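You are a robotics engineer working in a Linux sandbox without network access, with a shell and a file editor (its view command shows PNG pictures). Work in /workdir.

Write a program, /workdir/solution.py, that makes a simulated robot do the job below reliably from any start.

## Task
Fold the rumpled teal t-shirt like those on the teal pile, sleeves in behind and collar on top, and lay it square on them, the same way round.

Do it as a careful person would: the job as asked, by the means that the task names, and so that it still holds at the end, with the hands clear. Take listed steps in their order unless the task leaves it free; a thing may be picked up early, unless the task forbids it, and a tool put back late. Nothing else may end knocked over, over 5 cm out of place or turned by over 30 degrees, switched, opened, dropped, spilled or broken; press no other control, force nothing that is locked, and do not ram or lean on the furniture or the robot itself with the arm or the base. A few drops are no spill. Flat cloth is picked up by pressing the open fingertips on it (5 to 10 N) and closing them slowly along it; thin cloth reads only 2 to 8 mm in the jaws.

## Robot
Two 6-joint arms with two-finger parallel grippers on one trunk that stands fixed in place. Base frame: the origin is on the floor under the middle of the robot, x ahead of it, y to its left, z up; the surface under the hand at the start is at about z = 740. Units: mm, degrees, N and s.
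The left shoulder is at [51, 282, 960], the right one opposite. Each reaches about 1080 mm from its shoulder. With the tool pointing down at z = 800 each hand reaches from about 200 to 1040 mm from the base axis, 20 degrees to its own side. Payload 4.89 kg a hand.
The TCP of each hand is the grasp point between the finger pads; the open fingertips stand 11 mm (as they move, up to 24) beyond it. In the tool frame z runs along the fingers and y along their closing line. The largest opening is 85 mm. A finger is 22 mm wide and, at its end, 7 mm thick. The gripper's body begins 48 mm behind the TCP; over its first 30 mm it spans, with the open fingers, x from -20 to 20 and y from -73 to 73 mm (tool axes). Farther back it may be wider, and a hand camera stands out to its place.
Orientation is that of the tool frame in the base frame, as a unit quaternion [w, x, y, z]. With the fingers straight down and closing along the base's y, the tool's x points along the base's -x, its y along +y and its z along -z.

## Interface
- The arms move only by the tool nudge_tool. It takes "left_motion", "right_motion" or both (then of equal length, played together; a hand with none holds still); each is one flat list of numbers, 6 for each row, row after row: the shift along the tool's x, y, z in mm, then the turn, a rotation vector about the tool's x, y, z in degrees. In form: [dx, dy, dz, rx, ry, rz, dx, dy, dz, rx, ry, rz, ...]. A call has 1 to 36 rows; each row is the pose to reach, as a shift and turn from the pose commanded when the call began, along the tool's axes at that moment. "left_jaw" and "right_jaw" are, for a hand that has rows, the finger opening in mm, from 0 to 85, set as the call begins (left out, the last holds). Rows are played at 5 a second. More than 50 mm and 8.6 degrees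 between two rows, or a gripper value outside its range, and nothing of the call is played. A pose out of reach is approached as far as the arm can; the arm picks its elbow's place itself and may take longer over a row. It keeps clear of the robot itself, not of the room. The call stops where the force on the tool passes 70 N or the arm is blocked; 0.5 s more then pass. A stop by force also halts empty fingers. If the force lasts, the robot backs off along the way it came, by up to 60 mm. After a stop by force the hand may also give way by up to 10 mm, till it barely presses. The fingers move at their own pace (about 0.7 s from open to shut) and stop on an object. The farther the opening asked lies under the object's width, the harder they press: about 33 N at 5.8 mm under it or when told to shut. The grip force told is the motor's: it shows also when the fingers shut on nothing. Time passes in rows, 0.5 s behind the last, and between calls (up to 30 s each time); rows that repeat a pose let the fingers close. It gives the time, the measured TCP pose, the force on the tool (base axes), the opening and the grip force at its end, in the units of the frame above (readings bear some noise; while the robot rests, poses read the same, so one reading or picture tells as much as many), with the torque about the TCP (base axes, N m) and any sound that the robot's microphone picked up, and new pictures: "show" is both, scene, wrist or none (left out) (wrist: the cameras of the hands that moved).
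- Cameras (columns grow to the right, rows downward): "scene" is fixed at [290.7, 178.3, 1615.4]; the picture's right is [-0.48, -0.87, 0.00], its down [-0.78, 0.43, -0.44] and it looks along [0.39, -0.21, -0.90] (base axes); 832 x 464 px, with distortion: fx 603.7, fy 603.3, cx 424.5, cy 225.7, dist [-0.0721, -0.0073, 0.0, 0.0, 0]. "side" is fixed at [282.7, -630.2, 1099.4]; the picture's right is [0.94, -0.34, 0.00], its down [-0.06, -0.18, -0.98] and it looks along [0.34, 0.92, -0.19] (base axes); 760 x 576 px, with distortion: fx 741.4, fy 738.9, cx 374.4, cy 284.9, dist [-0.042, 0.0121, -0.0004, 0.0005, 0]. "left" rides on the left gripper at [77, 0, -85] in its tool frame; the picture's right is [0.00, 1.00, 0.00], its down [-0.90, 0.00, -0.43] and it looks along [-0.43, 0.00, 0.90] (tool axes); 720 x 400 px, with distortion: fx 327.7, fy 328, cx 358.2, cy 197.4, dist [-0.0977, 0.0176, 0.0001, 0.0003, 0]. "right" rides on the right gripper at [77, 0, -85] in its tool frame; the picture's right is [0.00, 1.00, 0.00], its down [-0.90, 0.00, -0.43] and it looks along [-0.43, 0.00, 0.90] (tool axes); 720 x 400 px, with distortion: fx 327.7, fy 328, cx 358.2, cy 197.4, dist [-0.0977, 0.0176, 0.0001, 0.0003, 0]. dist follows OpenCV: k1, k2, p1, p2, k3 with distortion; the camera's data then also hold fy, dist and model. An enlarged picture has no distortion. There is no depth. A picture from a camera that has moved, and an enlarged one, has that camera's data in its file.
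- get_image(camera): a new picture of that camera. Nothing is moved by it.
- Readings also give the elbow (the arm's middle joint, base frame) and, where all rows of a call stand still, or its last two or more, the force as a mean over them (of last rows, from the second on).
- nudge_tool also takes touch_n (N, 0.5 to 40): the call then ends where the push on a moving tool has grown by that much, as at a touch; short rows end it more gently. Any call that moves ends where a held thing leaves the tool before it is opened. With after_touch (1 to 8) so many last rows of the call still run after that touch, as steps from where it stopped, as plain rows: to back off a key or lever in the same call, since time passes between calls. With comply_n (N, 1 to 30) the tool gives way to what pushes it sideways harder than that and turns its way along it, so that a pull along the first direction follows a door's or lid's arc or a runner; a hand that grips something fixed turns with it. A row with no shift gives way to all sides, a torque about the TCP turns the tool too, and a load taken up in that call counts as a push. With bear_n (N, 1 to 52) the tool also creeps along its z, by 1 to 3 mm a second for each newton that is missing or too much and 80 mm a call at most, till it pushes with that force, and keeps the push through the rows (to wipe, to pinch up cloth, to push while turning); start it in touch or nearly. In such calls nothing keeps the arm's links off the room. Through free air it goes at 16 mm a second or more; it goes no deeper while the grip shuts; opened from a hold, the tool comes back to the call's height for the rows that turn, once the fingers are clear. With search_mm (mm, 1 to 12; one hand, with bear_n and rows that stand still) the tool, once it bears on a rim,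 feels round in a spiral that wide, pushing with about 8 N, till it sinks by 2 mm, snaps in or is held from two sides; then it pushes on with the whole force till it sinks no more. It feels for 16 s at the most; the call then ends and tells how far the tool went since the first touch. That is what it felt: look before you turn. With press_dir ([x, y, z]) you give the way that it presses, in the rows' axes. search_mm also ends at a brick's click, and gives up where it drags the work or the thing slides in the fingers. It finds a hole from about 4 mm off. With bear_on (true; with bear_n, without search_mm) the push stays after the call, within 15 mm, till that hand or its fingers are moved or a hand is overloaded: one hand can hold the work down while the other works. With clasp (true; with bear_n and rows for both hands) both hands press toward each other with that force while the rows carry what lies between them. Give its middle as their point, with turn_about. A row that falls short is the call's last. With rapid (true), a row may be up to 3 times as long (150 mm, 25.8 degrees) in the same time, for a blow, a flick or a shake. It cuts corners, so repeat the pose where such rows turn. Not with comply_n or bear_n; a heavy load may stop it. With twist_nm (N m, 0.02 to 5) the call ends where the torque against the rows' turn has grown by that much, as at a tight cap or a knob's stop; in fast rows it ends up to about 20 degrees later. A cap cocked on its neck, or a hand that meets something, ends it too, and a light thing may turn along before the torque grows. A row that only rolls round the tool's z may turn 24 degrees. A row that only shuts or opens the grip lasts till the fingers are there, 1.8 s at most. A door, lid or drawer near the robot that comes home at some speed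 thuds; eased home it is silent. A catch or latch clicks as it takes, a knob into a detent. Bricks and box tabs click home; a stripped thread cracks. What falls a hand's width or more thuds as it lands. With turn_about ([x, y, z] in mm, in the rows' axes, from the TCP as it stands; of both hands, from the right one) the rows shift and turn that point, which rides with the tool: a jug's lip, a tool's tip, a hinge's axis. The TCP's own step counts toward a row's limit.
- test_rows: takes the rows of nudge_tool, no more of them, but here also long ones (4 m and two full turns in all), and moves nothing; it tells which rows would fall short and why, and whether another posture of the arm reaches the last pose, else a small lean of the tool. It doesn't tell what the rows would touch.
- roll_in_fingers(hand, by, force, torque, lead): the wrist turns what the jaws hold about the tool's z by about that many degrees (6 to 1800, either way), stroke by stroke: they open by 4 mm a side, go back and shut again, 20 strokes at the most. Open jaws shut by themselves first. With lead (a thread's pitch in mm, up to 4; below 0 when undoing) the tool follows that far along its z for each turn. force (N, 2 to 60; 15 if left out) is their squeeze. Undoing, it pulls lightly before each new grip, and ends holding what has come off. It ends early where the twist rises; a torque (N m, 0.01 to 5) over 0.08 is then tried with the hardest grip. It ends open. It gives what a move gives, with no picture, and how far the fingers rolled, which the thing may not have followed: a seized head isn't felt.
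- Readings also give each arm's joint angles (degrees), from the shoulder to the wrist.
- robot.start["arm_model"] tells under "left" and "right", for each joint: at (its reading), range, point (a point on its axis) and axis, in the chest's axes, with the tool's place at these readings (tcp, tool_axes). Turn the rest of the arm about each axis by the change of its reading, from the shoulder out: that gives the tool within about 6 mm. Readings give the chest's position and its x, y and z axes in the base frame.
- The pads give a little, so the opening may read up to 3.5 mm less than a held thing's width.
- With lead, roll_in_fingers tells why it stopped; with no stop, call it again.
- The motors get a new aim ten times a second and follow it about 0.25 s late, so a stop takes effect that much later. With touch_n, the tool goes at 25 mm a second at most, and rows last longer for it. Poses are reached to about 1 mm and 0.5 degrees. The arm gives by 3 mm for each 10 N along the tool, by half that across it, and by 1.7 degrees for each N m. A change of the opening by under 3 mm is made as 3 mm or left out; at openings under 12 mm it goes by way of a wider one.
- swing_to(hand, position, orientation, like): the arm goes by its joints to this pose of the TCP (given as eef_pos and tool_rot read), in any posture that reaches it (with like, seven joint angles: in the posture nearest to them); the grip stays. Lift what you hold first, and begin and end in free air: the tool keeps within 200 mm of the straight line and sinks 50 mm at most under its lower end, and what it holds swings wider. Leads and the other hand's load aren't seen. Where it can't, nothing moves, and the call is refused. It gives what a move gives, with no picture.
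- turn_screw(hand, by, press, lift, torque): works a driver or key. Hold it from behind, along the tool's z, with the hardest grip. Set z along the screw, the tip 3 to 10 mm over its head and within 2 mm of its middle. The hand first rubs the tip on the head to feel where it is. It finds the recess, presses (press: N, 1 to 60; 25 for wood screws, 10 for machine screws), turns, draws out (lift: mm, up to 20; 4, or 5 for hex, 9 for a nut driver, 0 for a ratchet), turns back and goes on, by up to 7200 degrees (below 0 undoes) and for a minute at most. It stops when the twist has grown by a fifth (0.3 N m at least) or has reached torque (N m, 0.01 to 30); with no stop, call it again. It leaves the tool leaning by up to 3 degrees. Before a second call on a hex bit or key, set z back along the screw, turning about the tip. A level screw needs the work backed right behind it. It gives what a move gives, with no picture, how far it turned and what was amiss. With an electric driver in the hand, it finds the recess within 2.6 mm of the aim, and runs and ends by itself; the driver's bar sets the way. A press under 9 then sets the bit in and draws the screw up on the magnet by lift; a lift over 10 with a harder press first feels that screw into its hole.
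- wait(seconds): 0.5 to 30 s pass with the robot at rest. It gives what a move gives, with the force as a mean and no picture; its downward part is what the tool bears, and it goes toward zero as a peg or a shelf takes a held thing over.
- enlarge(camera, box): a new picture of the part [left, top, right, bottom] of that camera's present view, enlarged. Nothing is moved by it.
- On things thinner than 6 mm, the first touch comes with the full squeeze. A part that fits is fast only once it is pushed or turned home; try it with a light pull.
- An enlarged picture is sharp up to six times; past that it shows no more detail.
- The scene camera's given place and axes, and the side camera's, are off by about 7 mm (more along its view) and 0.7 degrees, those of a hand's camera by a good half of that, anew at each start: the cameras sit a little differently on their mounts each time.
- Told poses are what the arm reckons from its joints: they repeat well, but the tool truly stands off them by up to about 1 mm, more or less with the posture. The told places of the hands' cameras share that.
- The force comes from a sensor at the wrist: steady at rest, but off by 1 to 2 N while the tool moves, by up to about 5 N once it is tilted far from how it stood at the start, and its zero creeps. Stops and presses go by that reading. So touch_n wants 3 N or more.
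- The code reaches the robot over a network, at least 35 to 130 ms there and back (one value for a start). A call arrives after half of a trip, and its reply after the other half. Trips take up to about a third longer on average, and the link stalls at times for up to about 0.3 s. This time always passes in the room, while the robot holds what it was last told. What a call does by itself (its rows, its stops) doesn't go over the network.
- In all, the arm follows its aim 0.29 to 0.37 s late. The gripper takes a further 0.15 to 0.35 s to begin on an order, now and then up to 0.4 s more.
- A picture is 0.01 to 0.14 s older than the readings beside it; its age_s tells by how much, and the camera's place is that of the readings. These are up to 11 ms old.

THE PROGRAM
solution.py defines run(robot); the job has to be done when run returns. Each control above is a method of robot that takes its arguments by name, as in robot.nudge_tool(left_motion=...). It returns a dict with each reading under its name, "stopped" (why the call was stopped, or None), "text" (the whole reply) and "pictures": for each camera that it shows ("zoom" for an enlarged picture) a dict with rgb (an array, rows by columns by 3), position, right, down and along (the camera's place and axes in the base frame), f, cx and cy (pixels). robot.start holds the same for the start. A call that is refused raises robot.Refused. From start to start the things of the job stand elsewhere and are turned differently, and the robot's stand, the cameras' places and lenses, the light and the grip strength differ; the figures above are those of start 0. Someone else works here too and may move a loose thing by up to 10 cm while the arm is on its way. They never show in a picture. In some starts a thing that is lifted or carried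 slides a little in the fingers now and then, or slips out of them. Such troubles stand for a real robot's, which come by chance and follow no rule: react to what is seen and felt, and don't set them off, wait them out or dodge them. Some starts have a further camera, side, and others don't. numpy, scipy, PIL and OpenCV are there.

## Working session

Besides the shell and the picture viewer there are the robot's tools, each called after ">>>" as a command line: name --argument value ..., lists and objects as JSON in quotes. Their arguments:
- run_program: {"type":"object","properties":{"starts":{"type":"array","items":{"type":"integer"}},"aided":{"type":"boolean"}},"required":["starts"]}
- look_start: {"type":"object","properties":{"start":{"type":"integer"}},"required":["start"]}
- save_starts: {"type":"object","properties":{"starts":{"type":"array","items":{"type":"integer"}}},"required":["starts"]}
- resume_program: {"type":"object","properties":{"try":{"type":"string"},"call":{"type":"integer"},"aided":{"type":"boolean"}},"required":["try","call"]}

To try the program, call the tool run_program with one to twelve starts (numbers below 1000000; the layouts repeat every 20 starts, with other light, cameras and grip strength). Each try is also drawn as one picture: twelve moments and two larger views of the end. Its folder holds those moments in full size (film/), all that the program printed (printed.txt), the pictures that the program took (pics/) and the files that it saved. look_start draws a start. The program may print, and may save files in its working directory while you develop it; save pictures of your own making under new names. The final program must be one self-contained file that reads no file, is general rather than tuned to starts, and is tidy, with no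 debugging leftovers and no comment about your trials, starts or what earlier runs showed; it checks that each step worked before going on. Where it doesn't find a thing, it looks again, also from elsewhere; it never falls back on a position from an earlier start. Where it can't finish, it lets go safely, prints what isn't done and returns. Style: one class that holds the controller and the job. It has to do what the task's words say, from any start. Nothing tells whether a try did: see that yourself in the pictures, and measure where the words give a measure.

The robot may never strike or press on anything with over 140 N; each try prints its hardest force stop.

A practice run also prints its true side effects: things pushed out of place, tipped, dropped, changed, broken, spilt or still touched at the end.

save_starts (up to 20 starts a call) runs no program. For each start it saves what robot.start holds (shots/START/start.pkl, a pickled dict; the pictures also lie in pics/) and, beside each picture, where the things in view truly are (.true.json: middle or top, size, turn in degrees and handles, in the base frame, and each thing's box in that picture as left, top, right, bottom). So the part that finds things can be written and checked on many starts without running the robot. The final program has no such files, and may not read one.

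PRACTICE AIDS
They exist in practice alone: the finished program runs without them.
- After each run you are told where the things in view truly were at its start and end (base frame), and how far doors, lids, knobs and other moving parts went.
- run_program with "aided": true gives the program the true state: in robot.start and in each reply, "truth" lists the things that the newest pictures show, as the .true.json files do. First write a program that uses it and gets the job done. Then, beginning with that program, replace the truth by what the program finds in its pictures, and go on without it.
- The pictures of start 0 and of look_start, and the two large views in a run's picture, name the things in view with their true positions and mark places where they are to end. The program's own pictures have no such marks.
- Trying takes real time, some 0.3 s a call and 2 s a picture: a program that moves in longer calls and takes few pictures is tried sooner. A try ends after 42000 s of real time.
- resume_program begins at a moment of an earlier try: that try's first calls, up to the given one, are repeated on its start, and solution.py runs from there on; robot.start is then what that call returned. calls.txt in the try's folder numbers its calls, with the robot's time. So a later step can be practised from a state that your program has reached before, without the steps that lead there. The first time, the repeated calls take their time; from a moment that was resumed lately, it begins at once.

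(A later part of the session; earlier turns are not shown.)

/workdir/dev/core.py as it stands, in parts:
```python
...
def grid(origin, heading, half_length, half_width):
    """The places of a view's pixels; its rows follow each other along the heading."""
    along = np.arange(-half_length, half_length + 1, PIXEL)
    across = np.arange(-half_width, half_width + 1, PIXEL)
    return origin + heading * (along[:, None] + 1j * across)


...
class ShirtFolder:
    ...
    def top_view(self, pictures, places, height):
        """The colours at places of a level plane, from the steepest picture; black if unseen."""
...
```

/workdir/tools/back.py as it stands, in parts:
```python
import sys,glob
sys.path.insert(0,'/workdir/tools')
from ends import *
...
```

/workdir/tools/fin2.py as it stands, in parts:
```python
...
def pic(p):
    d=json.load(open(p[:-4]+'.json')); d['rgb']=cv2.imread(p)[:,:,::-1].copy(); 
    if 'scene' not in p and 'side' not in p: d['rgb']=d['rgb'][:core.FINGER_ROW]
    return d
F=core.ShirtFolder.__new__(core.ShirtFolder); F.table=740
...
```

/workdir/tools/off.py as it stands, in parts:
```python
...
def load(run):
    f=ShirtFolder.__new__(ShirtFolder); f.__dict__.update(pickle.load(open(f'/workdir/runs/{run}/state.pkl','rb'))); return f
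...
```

View /workdir/view/a.png

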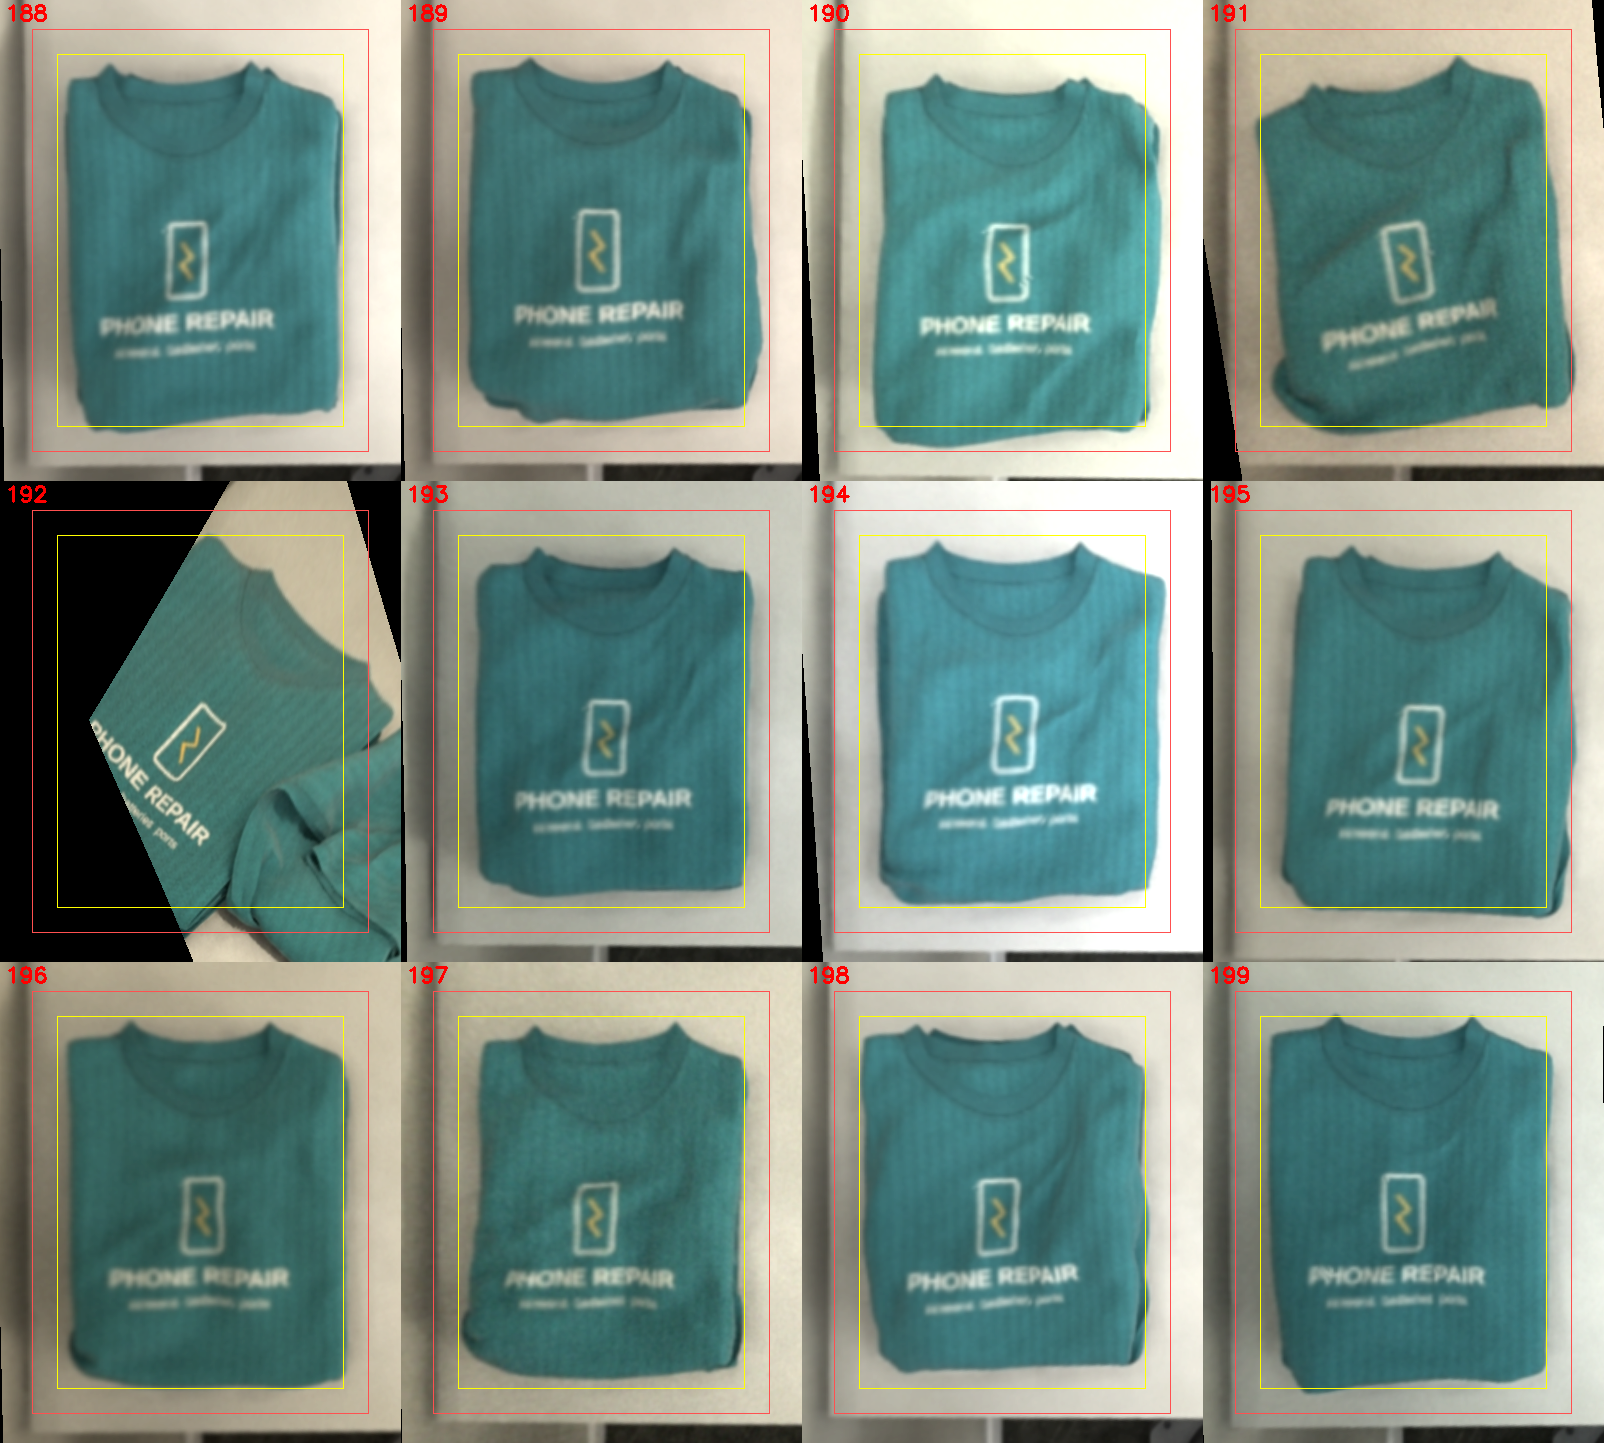

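View /workdir/runs/015_start191/film.png

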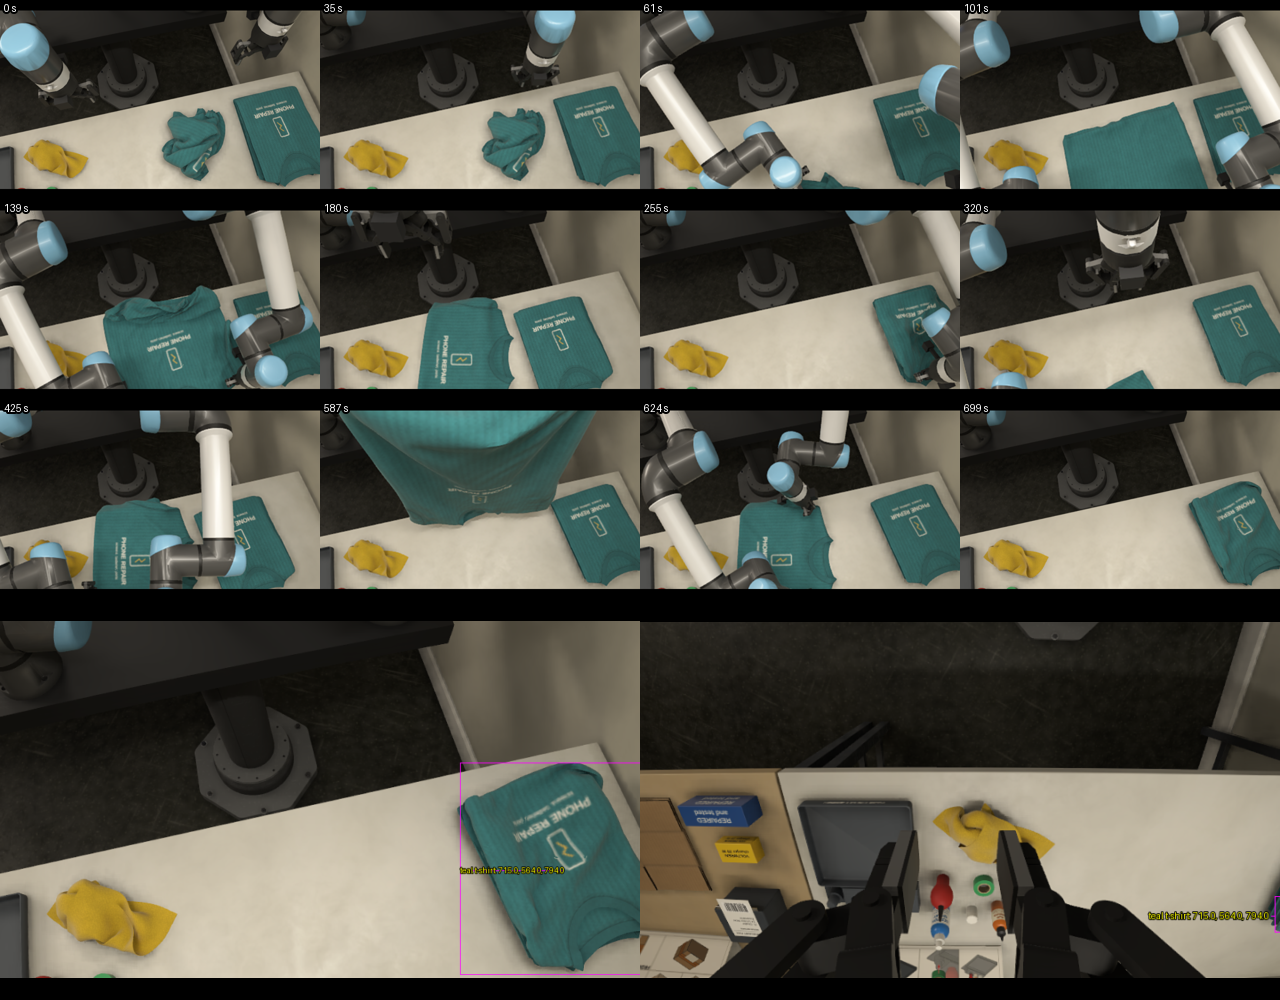

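View /workdir/runs/015_start192/film.png

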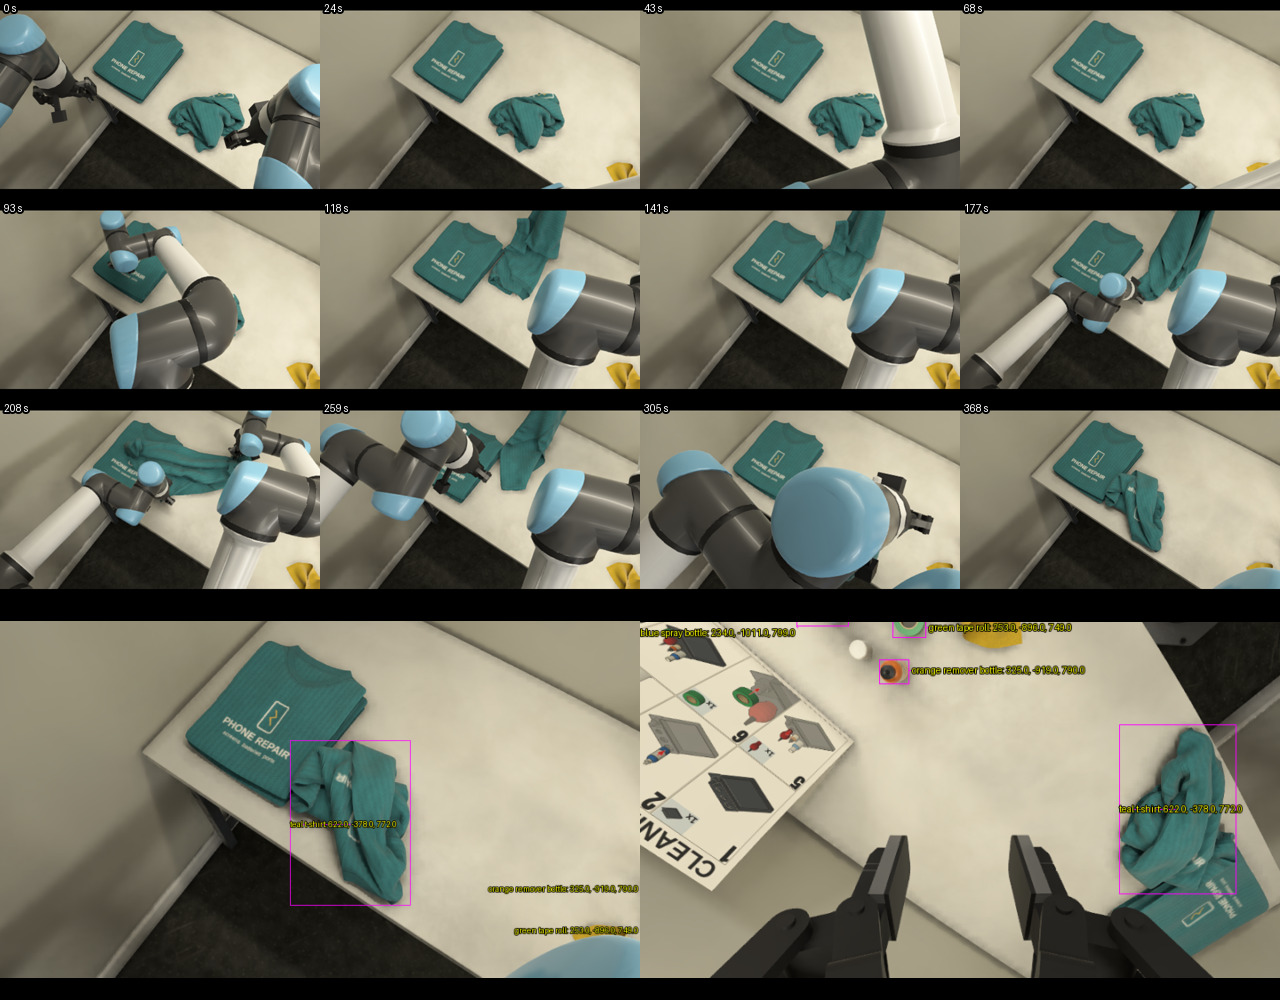

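```bash
cd /workdir; python3 - <<'EOF'
import glob,json
for s in (191,195):
    print(s)
    for p in sorted(glob.glob(f'runs/015_start{s}/pics/*_left.json')):
        d=json.load(open(p)); print(p[-13:-10],[round(x) for x in d['position']],end=' | ')
    print()
EOF
```

```text
191
000 [471, 430, 1134] | 001 [222, 429, 1425] | 002 [399, 432, 1394] | 003 [435, 430, 1361] | 006 [611, 553, 1361] | 017 [604, 582, 1362] | 020 [720, 432, 1362] | 022 [558, 284, 1361] | 024 [495, 322, 1082] | 051 [547, 132, 1322] | 052 [581, 311, 1082] | 071 [484, 375, 1082] | 087 [572, 130, 1362] | 102 [540, 87, 1361] | 104 [604, 585, 1362] | 112 [610, 404, 1362] | 115 [506, 49, 1362] | 140 [738, 273, 1362] | 148 [724, 437, 1361] | 164 [693, 119, 1083] | 185 [579, 155, 1321] | 187 [718, 192, 1081] | 202 [554, 373, 1082] | 217 [599, 170, 1360] | 230 [538, 82, 1362] | 233 [603, 578, 1362] | 240 [614, 404, 1362] | 242 [509, 37, 1360] | 261 [742, 278, 1361] | 269 [725, 432, 1361] | 283 [640, 169, 1082] | 304 [580, 139, 1323] | 305 [714, 199, 1081] | 320 [539, 366, 1082] | 336 [607, 128, 1363] | 348 [537, 77, 1361] | 350 [603, 570, 1362] | 357 [615, 402, 1361] | 359 [510, 42, 1363] | 371 [744, 281, 1362] | 378 [724, 430, 1361] | 
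195
000 [431, 236, 1172] | 001 [222, 236, 1425] | 002 [399, 236, 1394] | 003 [395, 235, 1362] | 006 [651, 442, 1360] | 017 [647, 437, 1360] | 020 [727, 292, 1362] | 022 [578, 146, 1361] | 024 [551, 168, 1080] | 049 [554, -12, 1322] | 050 [651, 182, 1081] | 069 [527, 228, 1080] | 085 [581, 38, 1360] | 099 [528, 77, 1360] | 101 [654, 434, 1360] | 109 [655, 373, 1361] | 112 [516, 13, 1360] | 132 [732, 238, 1360] | 140 [731, 287, 1361] | 156 [649, 50, 1080] | 179 [554, -10, 1320] | 181 [829, 236, 1081] | 194 [576, 218, 1081] | 207 [551, -9, 1319] | 208 [559, 104, 1081] | 223 [607, 254, 1080] | 237 [576, 37, 1360] | 250 [556, 58, 1360] | 252 [655, 436, 1361] | 260 [653, 376, 1360] | 262 [520, 14, 1360] | 281 [722, 236, 1361] | 288 [724, 284, 1360] | 
```

```bash
cd /workdir; cat > /tmp/v.py <<'EOF'
import sys; sys.path.insert(0,'/workdir/tools')
from fin2 import *
def t(s,n,P,h,hl=260,hw=260):
    core.PIXEL=1; pl=core.grid(P,1,hl,hw); core.PIXEL=2
    v=np.uint8(np.clip(F.top_view([pic(f'/workdir/runs/015_start{s}/pics/{n:03d}_left.png')],pl,h)*1.3,0,255))[::-1,::-1].copy()
    cv2.putText(v,f'{s}/{n}',(5,20),0,0.7,(255,0,0),2); return v
rows=[]
for s,a,b,c,P,Q in ((191,87,115,140,750+410j,650+50j),(191,217,242,261,750+410j,650+50j),(191,336,359,371,750+410j,650+50j),(195,85,112,132,800+375j,650+20j),(195,237,262,281,800+375j,650+20j)):
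    rows.append(np.vstack([cv2.resize(t(s,a,750+130j if s==191 else 750+30j,4,380,380),(400,400)),cv2.resize(t(s,b,Q,8,300,300),(400,400)),cv2.resize(t(s,c,P,60,240,240),(400,400))]))
cv2.imwrite('/workdir/view/a.png',np.hstack(rows)[:,:,::-1])
EOF
python3 /tmp/v.py
```

```text
(no output)
```

View /workdir/view/a.png

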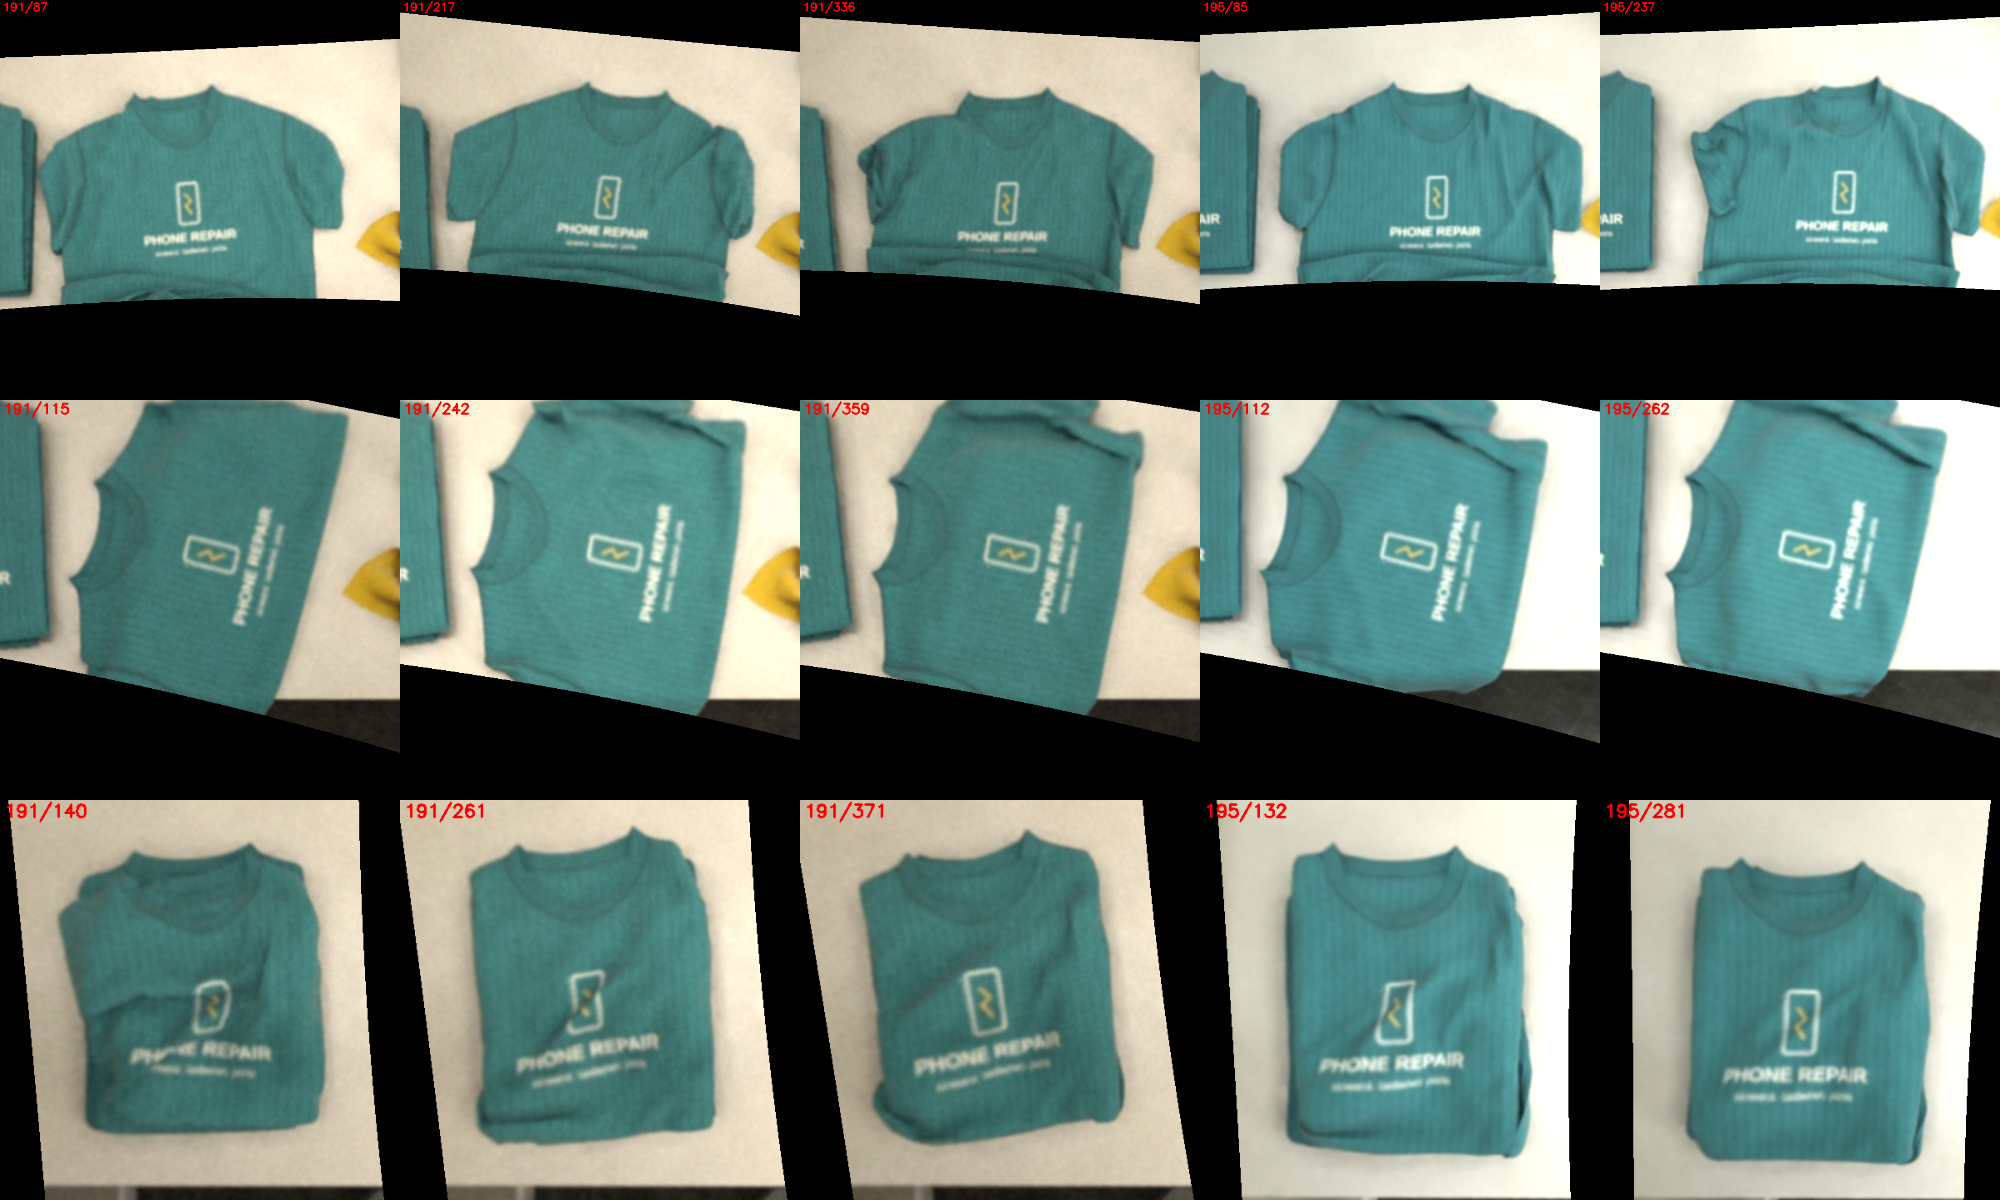

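```bash
cd /workdir; ls runs | tr '\n' ' '; echo; cat dev/wrap.py; cat dev/batch8.py; python3 tools/finals.py '014*' | cut -c1-230
```

```text
002_start4 003_start4 004_start0 004_start18 004_start19 004_start20 004_start25 004_start27 004_start28 004_start29 004_start5 004_start7 004_start8 004_start9 005_start0 006_start5 007_start40 007_start41 007_start42 007_start43 007_start46 007_start50 007_start52 007_start54 008_start0 008_start10 008_start16 008_start17 008_start18 008_start19 008_start2 008_start4 008_start5 008_start7 008_start8 008_start9 009_start60 009_start61 009_start62 009_start63 009_start65 009_start66 009_start67 009_start68 009_start70 009_start73 009_start74 009_start77 010_start80 010_start81 010_start82 010_start84 010_start85 010_start86 010_start87 010_start88 010_start90 010_start93 010_start94 010_start97 011_start100 011_start101 011_start102 011_start103 011_start105 011_start106 011_start107 011_start108 011_start110 011_start113 011_start114 011_start117 012_start120 012_start121 012_start122 012_start123 012_start124 012_start125 012_start126 012_start127 012_start128 012_start130 012_start133 012_start137 013_start140 013_start141 013_start142 013_start143 013_start144 013_start145 013_start146 013_start147 013_start148 013_start150 013_start154 013_start156 014_start160 014_start161 014_start162 014_start163 014_start164 014_start165 014_start166 014_start167 014_start168 014_start170 014_start173 014_start177 015_start188 015_start189 015_start190 015_start191 015_start192 015_start193 015_start194 015_start195 015_start196 015_start197 015_start198 015_start199 
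"""Logging wrapper for practice runs."""
import os,re,time,pickle,traceback,inspect,numpy as np
import core
from core import *
class TimeUp(Exception): pass
def R(x): return np.round(x).astype(int).tolist() if not np.iscomplexobj(x) else complex(np.round(x))
class Spy:
    def __init__(s,r,limit):
        s.r=r; s.start=r.start; s.Refused=r.Refused; s.calls=[]; s.t0=time.time(); s.f=open('log.txt','a'); s.t=r.start['t']; s.limit=limit; s.truth=None; s.n=0; s.np=0; s.index=[]
    def log(s,*a): print('[%d|%.0f|%.1f]'%(s.n,time.time()-s.t0,s.t),*a,file=s.f,flush=True)
    def where(s):
        return '/'.join(f.function for f in reversed(inspect.stack(0)) if f.filename.endswith('core.py') and f.function not in('send','do_job','spread','move'))
    def call(s,n,k,extra=False):
        if time.time()-s.t0>s.limit and not extra: raise TimeUp
        o=getattr(s.r,n)(**k); s.n+=1; s.t=o.get('t',s.t); w=s.where()
        if not extra: s.calls.append((n,k,o))
        if 'left_eef_pos' in o:
            s.log(w,' '.join('%s%s F%s w%.1f'%(h[0].upper(),R(o[h+'_eef_pos']),R(o[h+'_contact_force']),o[h+'_grip_width']) for h in HANDS),o['stopped'] or '', *['| '+l[:160] for l in o.get('text','').split('\n') if re.search('short|reach|block|clear',l)])
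        for c,p in (o.get('pictures') or {}).items():
            s.np+=1; name='v%03d_%s.jpg'%(s.n,c); cv2.imwrite(name,p['rgb'][...,::-1],[1,92]); s.index.append((name,w,s.t,{a:b for a,b in p.items() if a!='rgb'}))
        for t in o.get('truth') or []:
            if t['name']=='teal t-shirt':
                if not s.truth or t.get('own_corners')!=s.truth.get('own_corners'): s.log('   TRUTH',{a:b for a,b in t.items() if a not in('box','name')})
                s.truth=t
        return o
    def __getattr__(s,n): return lambda **k:s.call(n,k)
    def snap(s,*cams):
        for c in cams:
            if c in s.start['pictures']: s.call('get_image',dict(camera=c),True)
    def dump(s): pickle.dump((s.start,s.calls),open('calls.pkl','wb')); pickle.dump(s.index,open('index.pkl','wb'))
class Logged(ShirtFolder):
    V={}; story=[]
    def log(s,*a): s.robot.log('  ',*a)
    def tell(s,x): s.story.append(x); s.log('STORY',x)
    def holding(s): return any(0.3<s.reading[h+'_grip_width']<20 for h in HANDS)
    def move(s,*st,**k):
        if s.V.get('split') and k.get('speed')==250 and len(st)>4:
            n=len(st)//3
            for part in (st[:n],st[n:2*n],st[2*n:]): super().move(*part,**dict(k,ramp=0.2)); s.robot.snap('side','scene')
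            return {}
        o=super().move(*st,**k)
        if s.holding() and k.get('speed')in(250,350,380,400) or k.get('speed')==90: s.robot.snap('side','scene')
        return o
    def plan(s,*a):
        o,h=super().plan(*a); s.log('plan',R(o),R(np.angle(h,deg=True))); return o,h
    def find_corner(s,*a):
        t,i=super().find_corner(*a); s.log('corner',R(t),R(np.angle(i,deg=True))); return t,i
    def view_end(s,*a):
        p,t=super().view_end(*a); s.log('end',R(t),'expected',R(a[1])); return p,t
    def pull_taut(s,*a):
        o=super().pull_taut(*a); s.log('TAUT',round(o),s.holders()); s.story.append('T%d'%o); s.robot.snap('side','scene'); return o
    def take_heap(s): s.tell('heap'); return super().take_heap()
    def take_tail(s): s.tell('tail'); return super().take_tail()
    def take_from_pile(s): s.tell('frompile'); return super().take_from_pile()
    def fold_in_half(s,*a):
        s.tell('half'); o=super().fold_in_half(*a); s.robot.snap('side','scene'); return o
    def fold_onto_pile(s,m,h,l):
        s.log('short',s.shortfall(s.side_grips(l))); s.tell('pile')
        s.side_folds(m,h,l); s.robot.snap('side','scene')
    def fold_to_length(s,*a):
        p,h,l=super().fold_to_length(*a); s.log('half fold at',R(p),R(np.angle(h,deg=True)),'length',round(l),'pile',round(s.pile_length),'collar',round(s.collar)); s.tell('L%d/%d'%(l,s.collar)); return p,h,l
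    def side_folds(s,*a): super().fold_onto_pile(*a)
    def pinch(s,g,opening=OPENING,level=0):
        super().pinch(g,opening,level)
        if opening>70: s.tell('w%.1f/%.1f'%tuple(s.reading[h+'_grip_width'] for h in HANDS))
    def slide_pile(s,d): s.tell('slide%d'%d); super().slide_pile(d)
    def see_pile(s,*a,**k):
        o=super().see_pile(*a,**k); s.log('pile seen',R(o[0]),round(np.angle(o[1],deg=True),1),round(float(o[2]),2)); return o
    def lies_face_down(s,c):
        o=super().lies_face_down(c); s.tell('down' if o else 'up'); return o
    def note(s,t):
        super().note(t); s.log('TROUBLE',t); x='!'+str(t)[:28]
        if s.story.count(x)<2: s.story.append(x)
        s.robot.snap('side','scene')
    def find_hem(s,*a):
        o=ShirtFolder.find_hem(*a); s.log('hem',o and {h:R(p) for h,p in o.items()})
        if o: s.story.append('hem')
        return o
    def shoulder_grip(s,pts,side):
        if side<0: s.log('top edge',[round(pts.real[abs(pts.imag-a)<3].max(initial=-999)) for a in range(-320,321,40)])
        o=super().shoulder_grip(pts,side); s.log('grip',R(o)); return o
    def match_print(s,*a,**k):
        t=s.last_match=super().match_print(*a,**k); s.log('match',R(t[0]),round(np.angle(t[1],deg=True),1),round(float(t[2]),2)); return t
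    def inspect(s):
        o=super().inspect(); p,h,sc=s.last_match; off=(p+s.collar*h-s.pile)/s.pile_heading-s.pile_length/2
        s.log('OFFSET',R(off),round(np.angle(h/s.pile_heading,deg=True),1),round(float(sc),2),[round(float(x),1) for x in o.values()]); s.tell('flaws'+'/'.join('%.1f'%x for x in o.values())); return o
    def survey(s):
        super().survey(); s.log('survey',round(s.table,1),round(s.pile_top,1),R(s.pile),round(np.angle(s.pile_heading,deg=True),1),round(s.pile_length),round(s.pile_width),R(s.pile_print),np.round(s.eye_error,1))
    def let_go(s):
        s.log('LET GO')
        if time.time()-s.robot.t0>s.V.get('last_start',1e9): raise TimeUp
        super().let_go()
def drive(robot,cls,limit,job=lambda f:f.do_job()):
    spy=Spy(robot,limit); f=cls(spy)
    try: job(f)
    except TimeUp: print('time up',round(spy.t))
    except Exception: spy.log(traceback.format_exc()); print(traceback.format_exc()[-200:])
    try: spy.snap('scene','side')
    finally:
        spy.dump(); pickle.dump({k:v for k,v in f.__dict__.items() if k not in('robot',)},open('state.pkl','wb')); print(*f.story[:60],'end',round(spy.t),round(time.time()-spy.t0))
def start_number():
    m=re.search(r'start(\d+)',os.getcwd()); return int(m.group(1)) if m else 0
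from wrap import *
# two attempts at every start, with both variants of the side lay
KS=(0,1,2,3,4,5,6,7,8,10,13,14,16,17)
VAR={k:dict(first=i%2,press=k in(0,5,7)) for i,k in enumerate(KS)}
class F(Logged):
    goes=0
    def side_way(s):
        way=super().side_way()
        if (s.V['first']+s.goes)%2: way=[(a,b,lag,*c) for (a,b,_,*c),lag in zip(way,(45,45,68,50,35,15,0))]
        return way
    def side_folds(s,*a):
        s.tell('BD'[(s.V['first']+s.goes)%2]); super().side_folds(*a)
    def press(s):
        hand=s.eye
        try:
            for along,across in ((-150,105),(-150,-105),(0,110)):
                place=s.pile+along*s.pile_heading+across*s.away; f=s.away; le=25*s.away*(across>0)
                s.move({hand:(place,200,f,le)},{hand:(place,s.pile_top+95,f,le)},jaws={hand:85})
                s.move({hand:(place,s.pile_top+15,f,le)},speed=25,touch_n=12)
                s.log('PRESSED at',round(s.stop_of(hand)[1]-s.pile_top)); s.move({hand:(place,200,f,le)})
        except RuntimeError as t: s.log(t)
    def inspect(s):
        o=super().inspect(); s.tell('t%d'%s.reading['t'])
        if s.goes==0 and s.V['press']: s.press(); super().inspect(); s.robot.snap('side')
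        s.goes+=1
        if s.goes==1: return dict(o,again=9)
        return {}
def run(robot):
    F.V=dict(VAR.get(start_number()%20,VAR[0]))
    drive(robot,F,16000)
160   hang L 113,-127,500 R -125,-170,501 hem 94,-171,95 83,-158,462 sl 14,-158,444 41,-117,19 neck 180,-121,354 mid -2,-147,330 cor 211,-119,427 -153,-92,151 -151,-172,496 176,-152,264
160 O  152,-146 179,114 -172,116 -175,-131 neck 176,-1 hem 84,-17 59,-99 sl 25,31 37,-77 top 840.0 length 363
160 O  152,-145 178,114 -175,119 -174,-131 neck 176,0 hem 84,-17 57,-99 sl 25,31 37,-77 top 825.0 length 363
160   hang L 108,-127,502 R -130,-170,502 hem 92,-186,87 133,-154,467 sl 28,-159,422 58,-130,16 neck 201,-134,363 mid 6,-146,329 cor 210,-132,404 220,-105,427 -170,-112,132 -133,-183,441
160 O  156,-150 182,102 -176,119 -166,-124 neck 185,-5 hem 90,-37 107,-97 sl 0,-60 55,-93 top 822.0 length 372
161   hang L 104,-135,502 R -110,-175,504 hem 129,-195,156 44,-146,465 sl 20,-184,411 69,-113,40 neck 179,-156,388 mid 10,-150,348 cor 202,-133,461 -131,-111,154 -139,-175,500 197,-168,316
161 O  149,146 -158,119 -167,-131 140,-145 neck 159,-24 hem 151,70 17,-94 sl -9,-40 75,-35 top 835.0 length 343
162   hang L 111,-126,503 R -124,-172,506 hem 112,-188,108 147,-153,464 sl 77,-166,341 53,-105,18 neck 196,-131,359 mid 13,-141,322 cor 219,-125,436 -139,-105,136 -141,-173,504 219,-125,436
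162 O  146,-140 174,128 -172,98 -170,-128 neck 177,5 hem 100,-34 117,-94 sl 42,27 36,-67 top 825.0 length 370
163   hang L 84,-124,500 R -120,-167,501 hem 115,-168,115 80,-142,477 sl 62,-175,350 75,-119,34 neck 179,-113,379 mid 7,-139,339 cor 192,-153,290 195,-78,447 -156,-129,139 -134,-176,504
163 O  108,-151 164,130 -164,128 -169,-143 neck 113,-16 hem 100,17 52,-119 sl 13,11 65,-48 top 830.0 length 360
164   hang L 117,-127,503 R -124,-171,503 hem 109,-183,111 145,-146,436 sl 84,-179,324 44,-137,20 neck 187,-153,365 mid 3,-146,328 cor 201,-156,292 211,-143,437 -155,-115,151 -148,-168,503
164 O  153,-141 170,132 -169,121 -178,-126 neck 171,-2 hem 101,2 117,-63 sl 58,45 35,-75 top 821.0 length 363
164   hang L 114,-127,504 R -125,-169,499 hem 122,-158,124 131,-156,420 sl 86,-180,322 53,-111,24 neck 188,-144,361 mid 6,-140,330 cor 204,-155,289 213,-123,434 -151,-82,151 -151,-176,431
165   hang L 115,-129,503 R -114,-169,504 hem 70,-227,91 68,-152,476 sl 60,-167,338 44,-121,32 neck 179,-159,362 mid 7,-146,321 cor 200,-125,443 -151,-107,121 -142,-164,499 184,-191,296
166   hang L 114,-123,500 R -120,-172,506 hem 91,-177,95 72,-148,460 sl 63,-163,317 38,-156,18 neck 191,-148,363 mid -1,-147,328 cor 215,-143,439 215,-143,439 -163,-92,161 -139,-171,500
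166 O  156,-132 150,135 -168,145 -172,-131 neck 165,2 hem 61,4 44,-102 sl 28,35 6,-60 top 841.0 length 365
167   hang L 102,-124,501 R -123,-168,504 hem 101,-170,111 120,-151,422 sl 94,-188,324 53,-108,18 neck 190,-132,355 mid 4,-142,325 cor 198,-153,290 210,-103,425 -166,-100,138 -149,-179,429
167 O  153,-129 175,121 -173,115 -177,-125 neck 177,0 hem 100,4 100,-50 sl 62,49 60,-76 top 826.0 length 374
167 O  153,-129 175,121 -172,118 -178,-125 neck 177,0 hem 100,4 100,-50 sl 61,49 60,-76 top 820.0 length 374
167   hang L 120,-126,500 R -113,-166,503 hem 93,-220,97 79,-130,465 sl 58,-167,324 49,-104,16 neck 182,-147,357 mid 4,-140,316 cor 208,-139,434 -132,-74,124 -138,-173,463 200,-161,286
168   hang L 103,-126,501 R -107,-172,505 hem 161,-166,161 96,-160,454 sl 4,-151,456 46,-131,52 neck 173,-125,389 mid 12,-141,349 cor 197,-110,459 -127,-116,156 -140,-177,453 161,-191,217
168 O  131,119 -131,111 -163,-130 138,-159 neck 154,-25 hem 148,80 79,-92 sl -25,-97 80,-24 top 837.0 length 342
168   hang L 117,-127,502 R -122,-169,501 hem 96,-194,101 119,-153,451 sl 103,-171,322 51,-130,20 neck 192,-136,353 mid 9,-146,325 cor 220,-131,428 -151,-97,150 -145,-165,493 204,-148,287
170   hang L 122,-137,502 R -109,-182,501 hem 94,-201,92 108,-178,456 sl 90,-189,330 76,-144,35 neck 202,-130,380 mid 19,-158,328 cor 214,-165,313 211,-105,458 -148,-113,142 -123,-184,461
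170 O  148,-146 170,118 -147,128 -162,-119 neck 171,-2 hem 70,-44 66,-83 sl 58,53 58,-73 top 835.0 length 344
173   hang L 111,-121,500 R -121,-167,501 hem 111,-160,107 84,-152,466 sl 74,-168,319 67,-123,24 neck 200,-127,374 mid 8,-139,329 cor 212,-131,308 219,-118,451 -145,-88,163 -143,-164,500
173 O  153,-134 149,139 -154,143 -173,-124 neck 165,-1 hem 71,17 53,-95 sl 44,52 27,-52 top 849.0 length 365
173   hang L 113,-126,502 R -127,-173,504 hem 95,-200,103 86,-159,434 sl 14,-160,453 57,-151,23 neck 193,-128,372 mid -2,-150,333 cor 202,-127,310 210,-115,450 -164,-110,165 -150,-186,444
173 O  145,-129 159,131 -177,118 -179,-131 neck 166,1 hem 85,-17 57,-65 sl -16,-83 54,-74 top 825.0 length 364
177   hang L 87,-122,498 R -118,-169,500 hem 145,-141,130 61,-141,475 sl 28,-160,440 88,-101,42 neck 190,-110,388 mid 21,-139,343 cor 213,-126,316 198,-76,459 -141,-136,475 -134,-172,501
177 O  122,-154 174,128 -124,142 -173,-133 neck 122,-27 hem 129,40 32,-115 sl -7,-83 87,-33 top 834.0 length 357
```

```bash
cd /workdir; sed -n 80,125p runs/015_start191/calls.txt | tr '\n' ';'; echo; echo; sed -n 185,226p runs/015_start191/calls.txt | tr '\n' ';'; echo; echo; sed -n 295,331p runs/015_start191/calls.txt | tr '\n' ';'; echo; echo; sed -n 78,116p runs/015_start193/calls.txt | tr '\n' ';'; ls runs/015_start191/film
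```

```text
80 161.2 s nudge_tool;81 161.2 s get_image;82 163.5 s nudge_tool;83 169.6 s nudge_tool;84 173.0 s nudge_tool;85 174.3 s nudge_tool;86 175.3 s nudge_tool;87 177.7 s nudge_tool;88 177.7 s get_image;89 179.8 s nudge_tool;90 179.9 s get_image;91 182.4 s nudge_tool;92 183.8 s nudge_tool;93 189.6 s nudge_tool;94 194.2 s nudge_tool;95 195.1 s nudge_tool;96 196.5 s nudge_tool;97 199.7 s nudge_tool;98 204.6 s nudge_tool;99 208.8 s nudge_tool;100 211.7 s nudge_tool;101 214.8 s nudge_tool;102 218.8 s nudge_tool;103 219.9 s nudge_tool;104 221.3 s nudge_tool;105 225.4 s nudge_tool;106 226.6 s nudge_tool;107 228.0 s nudge_tool;108 232.0 s nudge_tool;109 233.2 s nudge_tool;110 235.2 s nudge_tool;111 235.3 s get_image;112 237.2 s nudge_tool;113 241.5 s nudge_tool;114 244.7 s nudge_tool;115 245.8 s nudge_tool;116 246.8 s nudge_tool;117 248.6 s nudge_tool;118 248.7 s get_image;119 251.5 s nudge_tool;120 253.2 s nudge_tool;121 254.5 s nudge_tool;122 255.5 s nudge_tool;123 256.5 s nudge_tool;124 257.4 s nudge_tool;125 260.6 s nudge_tool;

185 383.0 s nudge_tool;186 387.7 s nudge_tool;187 388.9 s nudge_tool;188 390.9 s nudge_tool;189 396.2 s nudge_tool;190 398.2 s nudge_tool;191 400.8 s nudge_tool;192 400.8 s get_image;193 403.2 s nudge_tool;194 403.3 s get_image;195 405.7 s nudge_tool;196 411.8 s nudge_tool;197 415.0 s nudge_tool;198 416.2 s nudge_tool;199 417.1 s nudge_tool;200 419.5 s nudge_tool;201 419.6 s get_image;202 421.7 s nudge_tool;203 421.8 s get_image;204 424.8 s nudge_tool;205 426.2 s nudge_tool;206 430.8 s nudge_tool;207 436.0 s nudge_tool;208 440.4 s nudge_tool;209 442.4 s nudge_tool;210 444.5 s nudge_tool;211 448.6 s nudge_tool;212 449.8 s nudge_tool;213 451.3 s nudge_tool;214 455.3 s nudge_tool;215 456.4 s nudge_tool;216 457.8 s nudge_tool;217 461.9 s nudge_tool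;218 463.1 s nudge_tool;219 465.1 s nudge_tool;220 465.2 s get_image;221 467.2 s nudge_tool;222 471.4 s nudge_tool;223 474.6 s nudge_tool;224 475.8 s nudge_tool;225 476.8 s nudge_tool;226 478.6 s nudge_tool;

295 616.1 s nudge_tool;296 618.2 s nudge_tool;297 619.4 s nudge_tool;298 624.4 s nudge_tool;299 626.4 s nudge_tool;300 629.0 s nudge_tool;301 629.0 s get_image;302 631.4 s nudge_tool;303 631.5 s get_image;304 633.9 s nudge_tool;305 640.0 s nudge_tool;306 643.2 s nudge_tool;307 645.3 s nudge_tool;308 646.3 s nudge_tool;309 648.7 s nudge_tool;310 648.8 s get_image;311 651.0 s nudge_tool;312 651.1 s get_image;313 654.2 s nudge_tool;314 656.5 s nudge_tool;315 661.9 s nudge_tool;316 667.0 s nudge_tool;317 671.4 s nudge_tool;318 673.5 s nudge_tool;319 675.8 s nudge_tool;320 680.1 s nudge_tool;321 681.2 s nudge_tool;322 683.2 s nudge_tool;323 683.2 s get_image;324 685.1 s nudge_tool;325 689.4 s nudge_tool;326 692.6 s nudge_tool;327 693.8 s nudge_tool;328 694.7 s nudge_tool;329 696.5 s nudge_tool;330 696.6 s get_image;331 698.8 s nudge_tool;

78 150.8 s nudge_tool;79 153.3 s nudge_tool;80 153.3 s get_image;81 155.6 s nudge_tool;82 155.7 s get_image;83 158.7 s nudge_tool;84 164.8 s nudge_tool;85 166.9 s nudge_tool;86 168.9 s nudge_tool;87 170.0 s nudge_tool;88 172.3 s nudge_tool;89 172.3 s get_image;90 175.2 s nudge_tool;91 175.3 s get_image;92 177.7 s nudge_tool;93 180.3 s nudge_tool;94 185.9 s nudge_tool;95 189.9 s nudge_tool;96 194.0 s nudge_tool;97 196.8 s nudge_tool;98 199.9 s nudge_tool;99 204.0 s nudge_tool;100 205.1 s nudge_tool;101 206.4 s nudge_tool;102 210.6 s nudge_tool;103 211.7 s nudge_tool;104 212.9 s nudge_tool;105 217.0 s nudge_tool;106 218.1 s nudge_tool;107 220.0 s nudge_tool;108 220.1 s get_image;109 222.0 s nudge_tool;110 226.2 s nudge_tool;111 228.3 s nudge_tool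;112 229.3 s nudge_tool;113 230.2 s nudge_tool;114 231.9 s nudge_tool;115 232.0 s get_image;116 233.9 s nudge_tool;00_0s.png
01_35s.png
02_61s.png
03_101s.png
04_139s.png
05_180s.png
06_255s.png
07_320s.png
08_425s.png
09_587s.png
10_624s.png
11_699s.png
```

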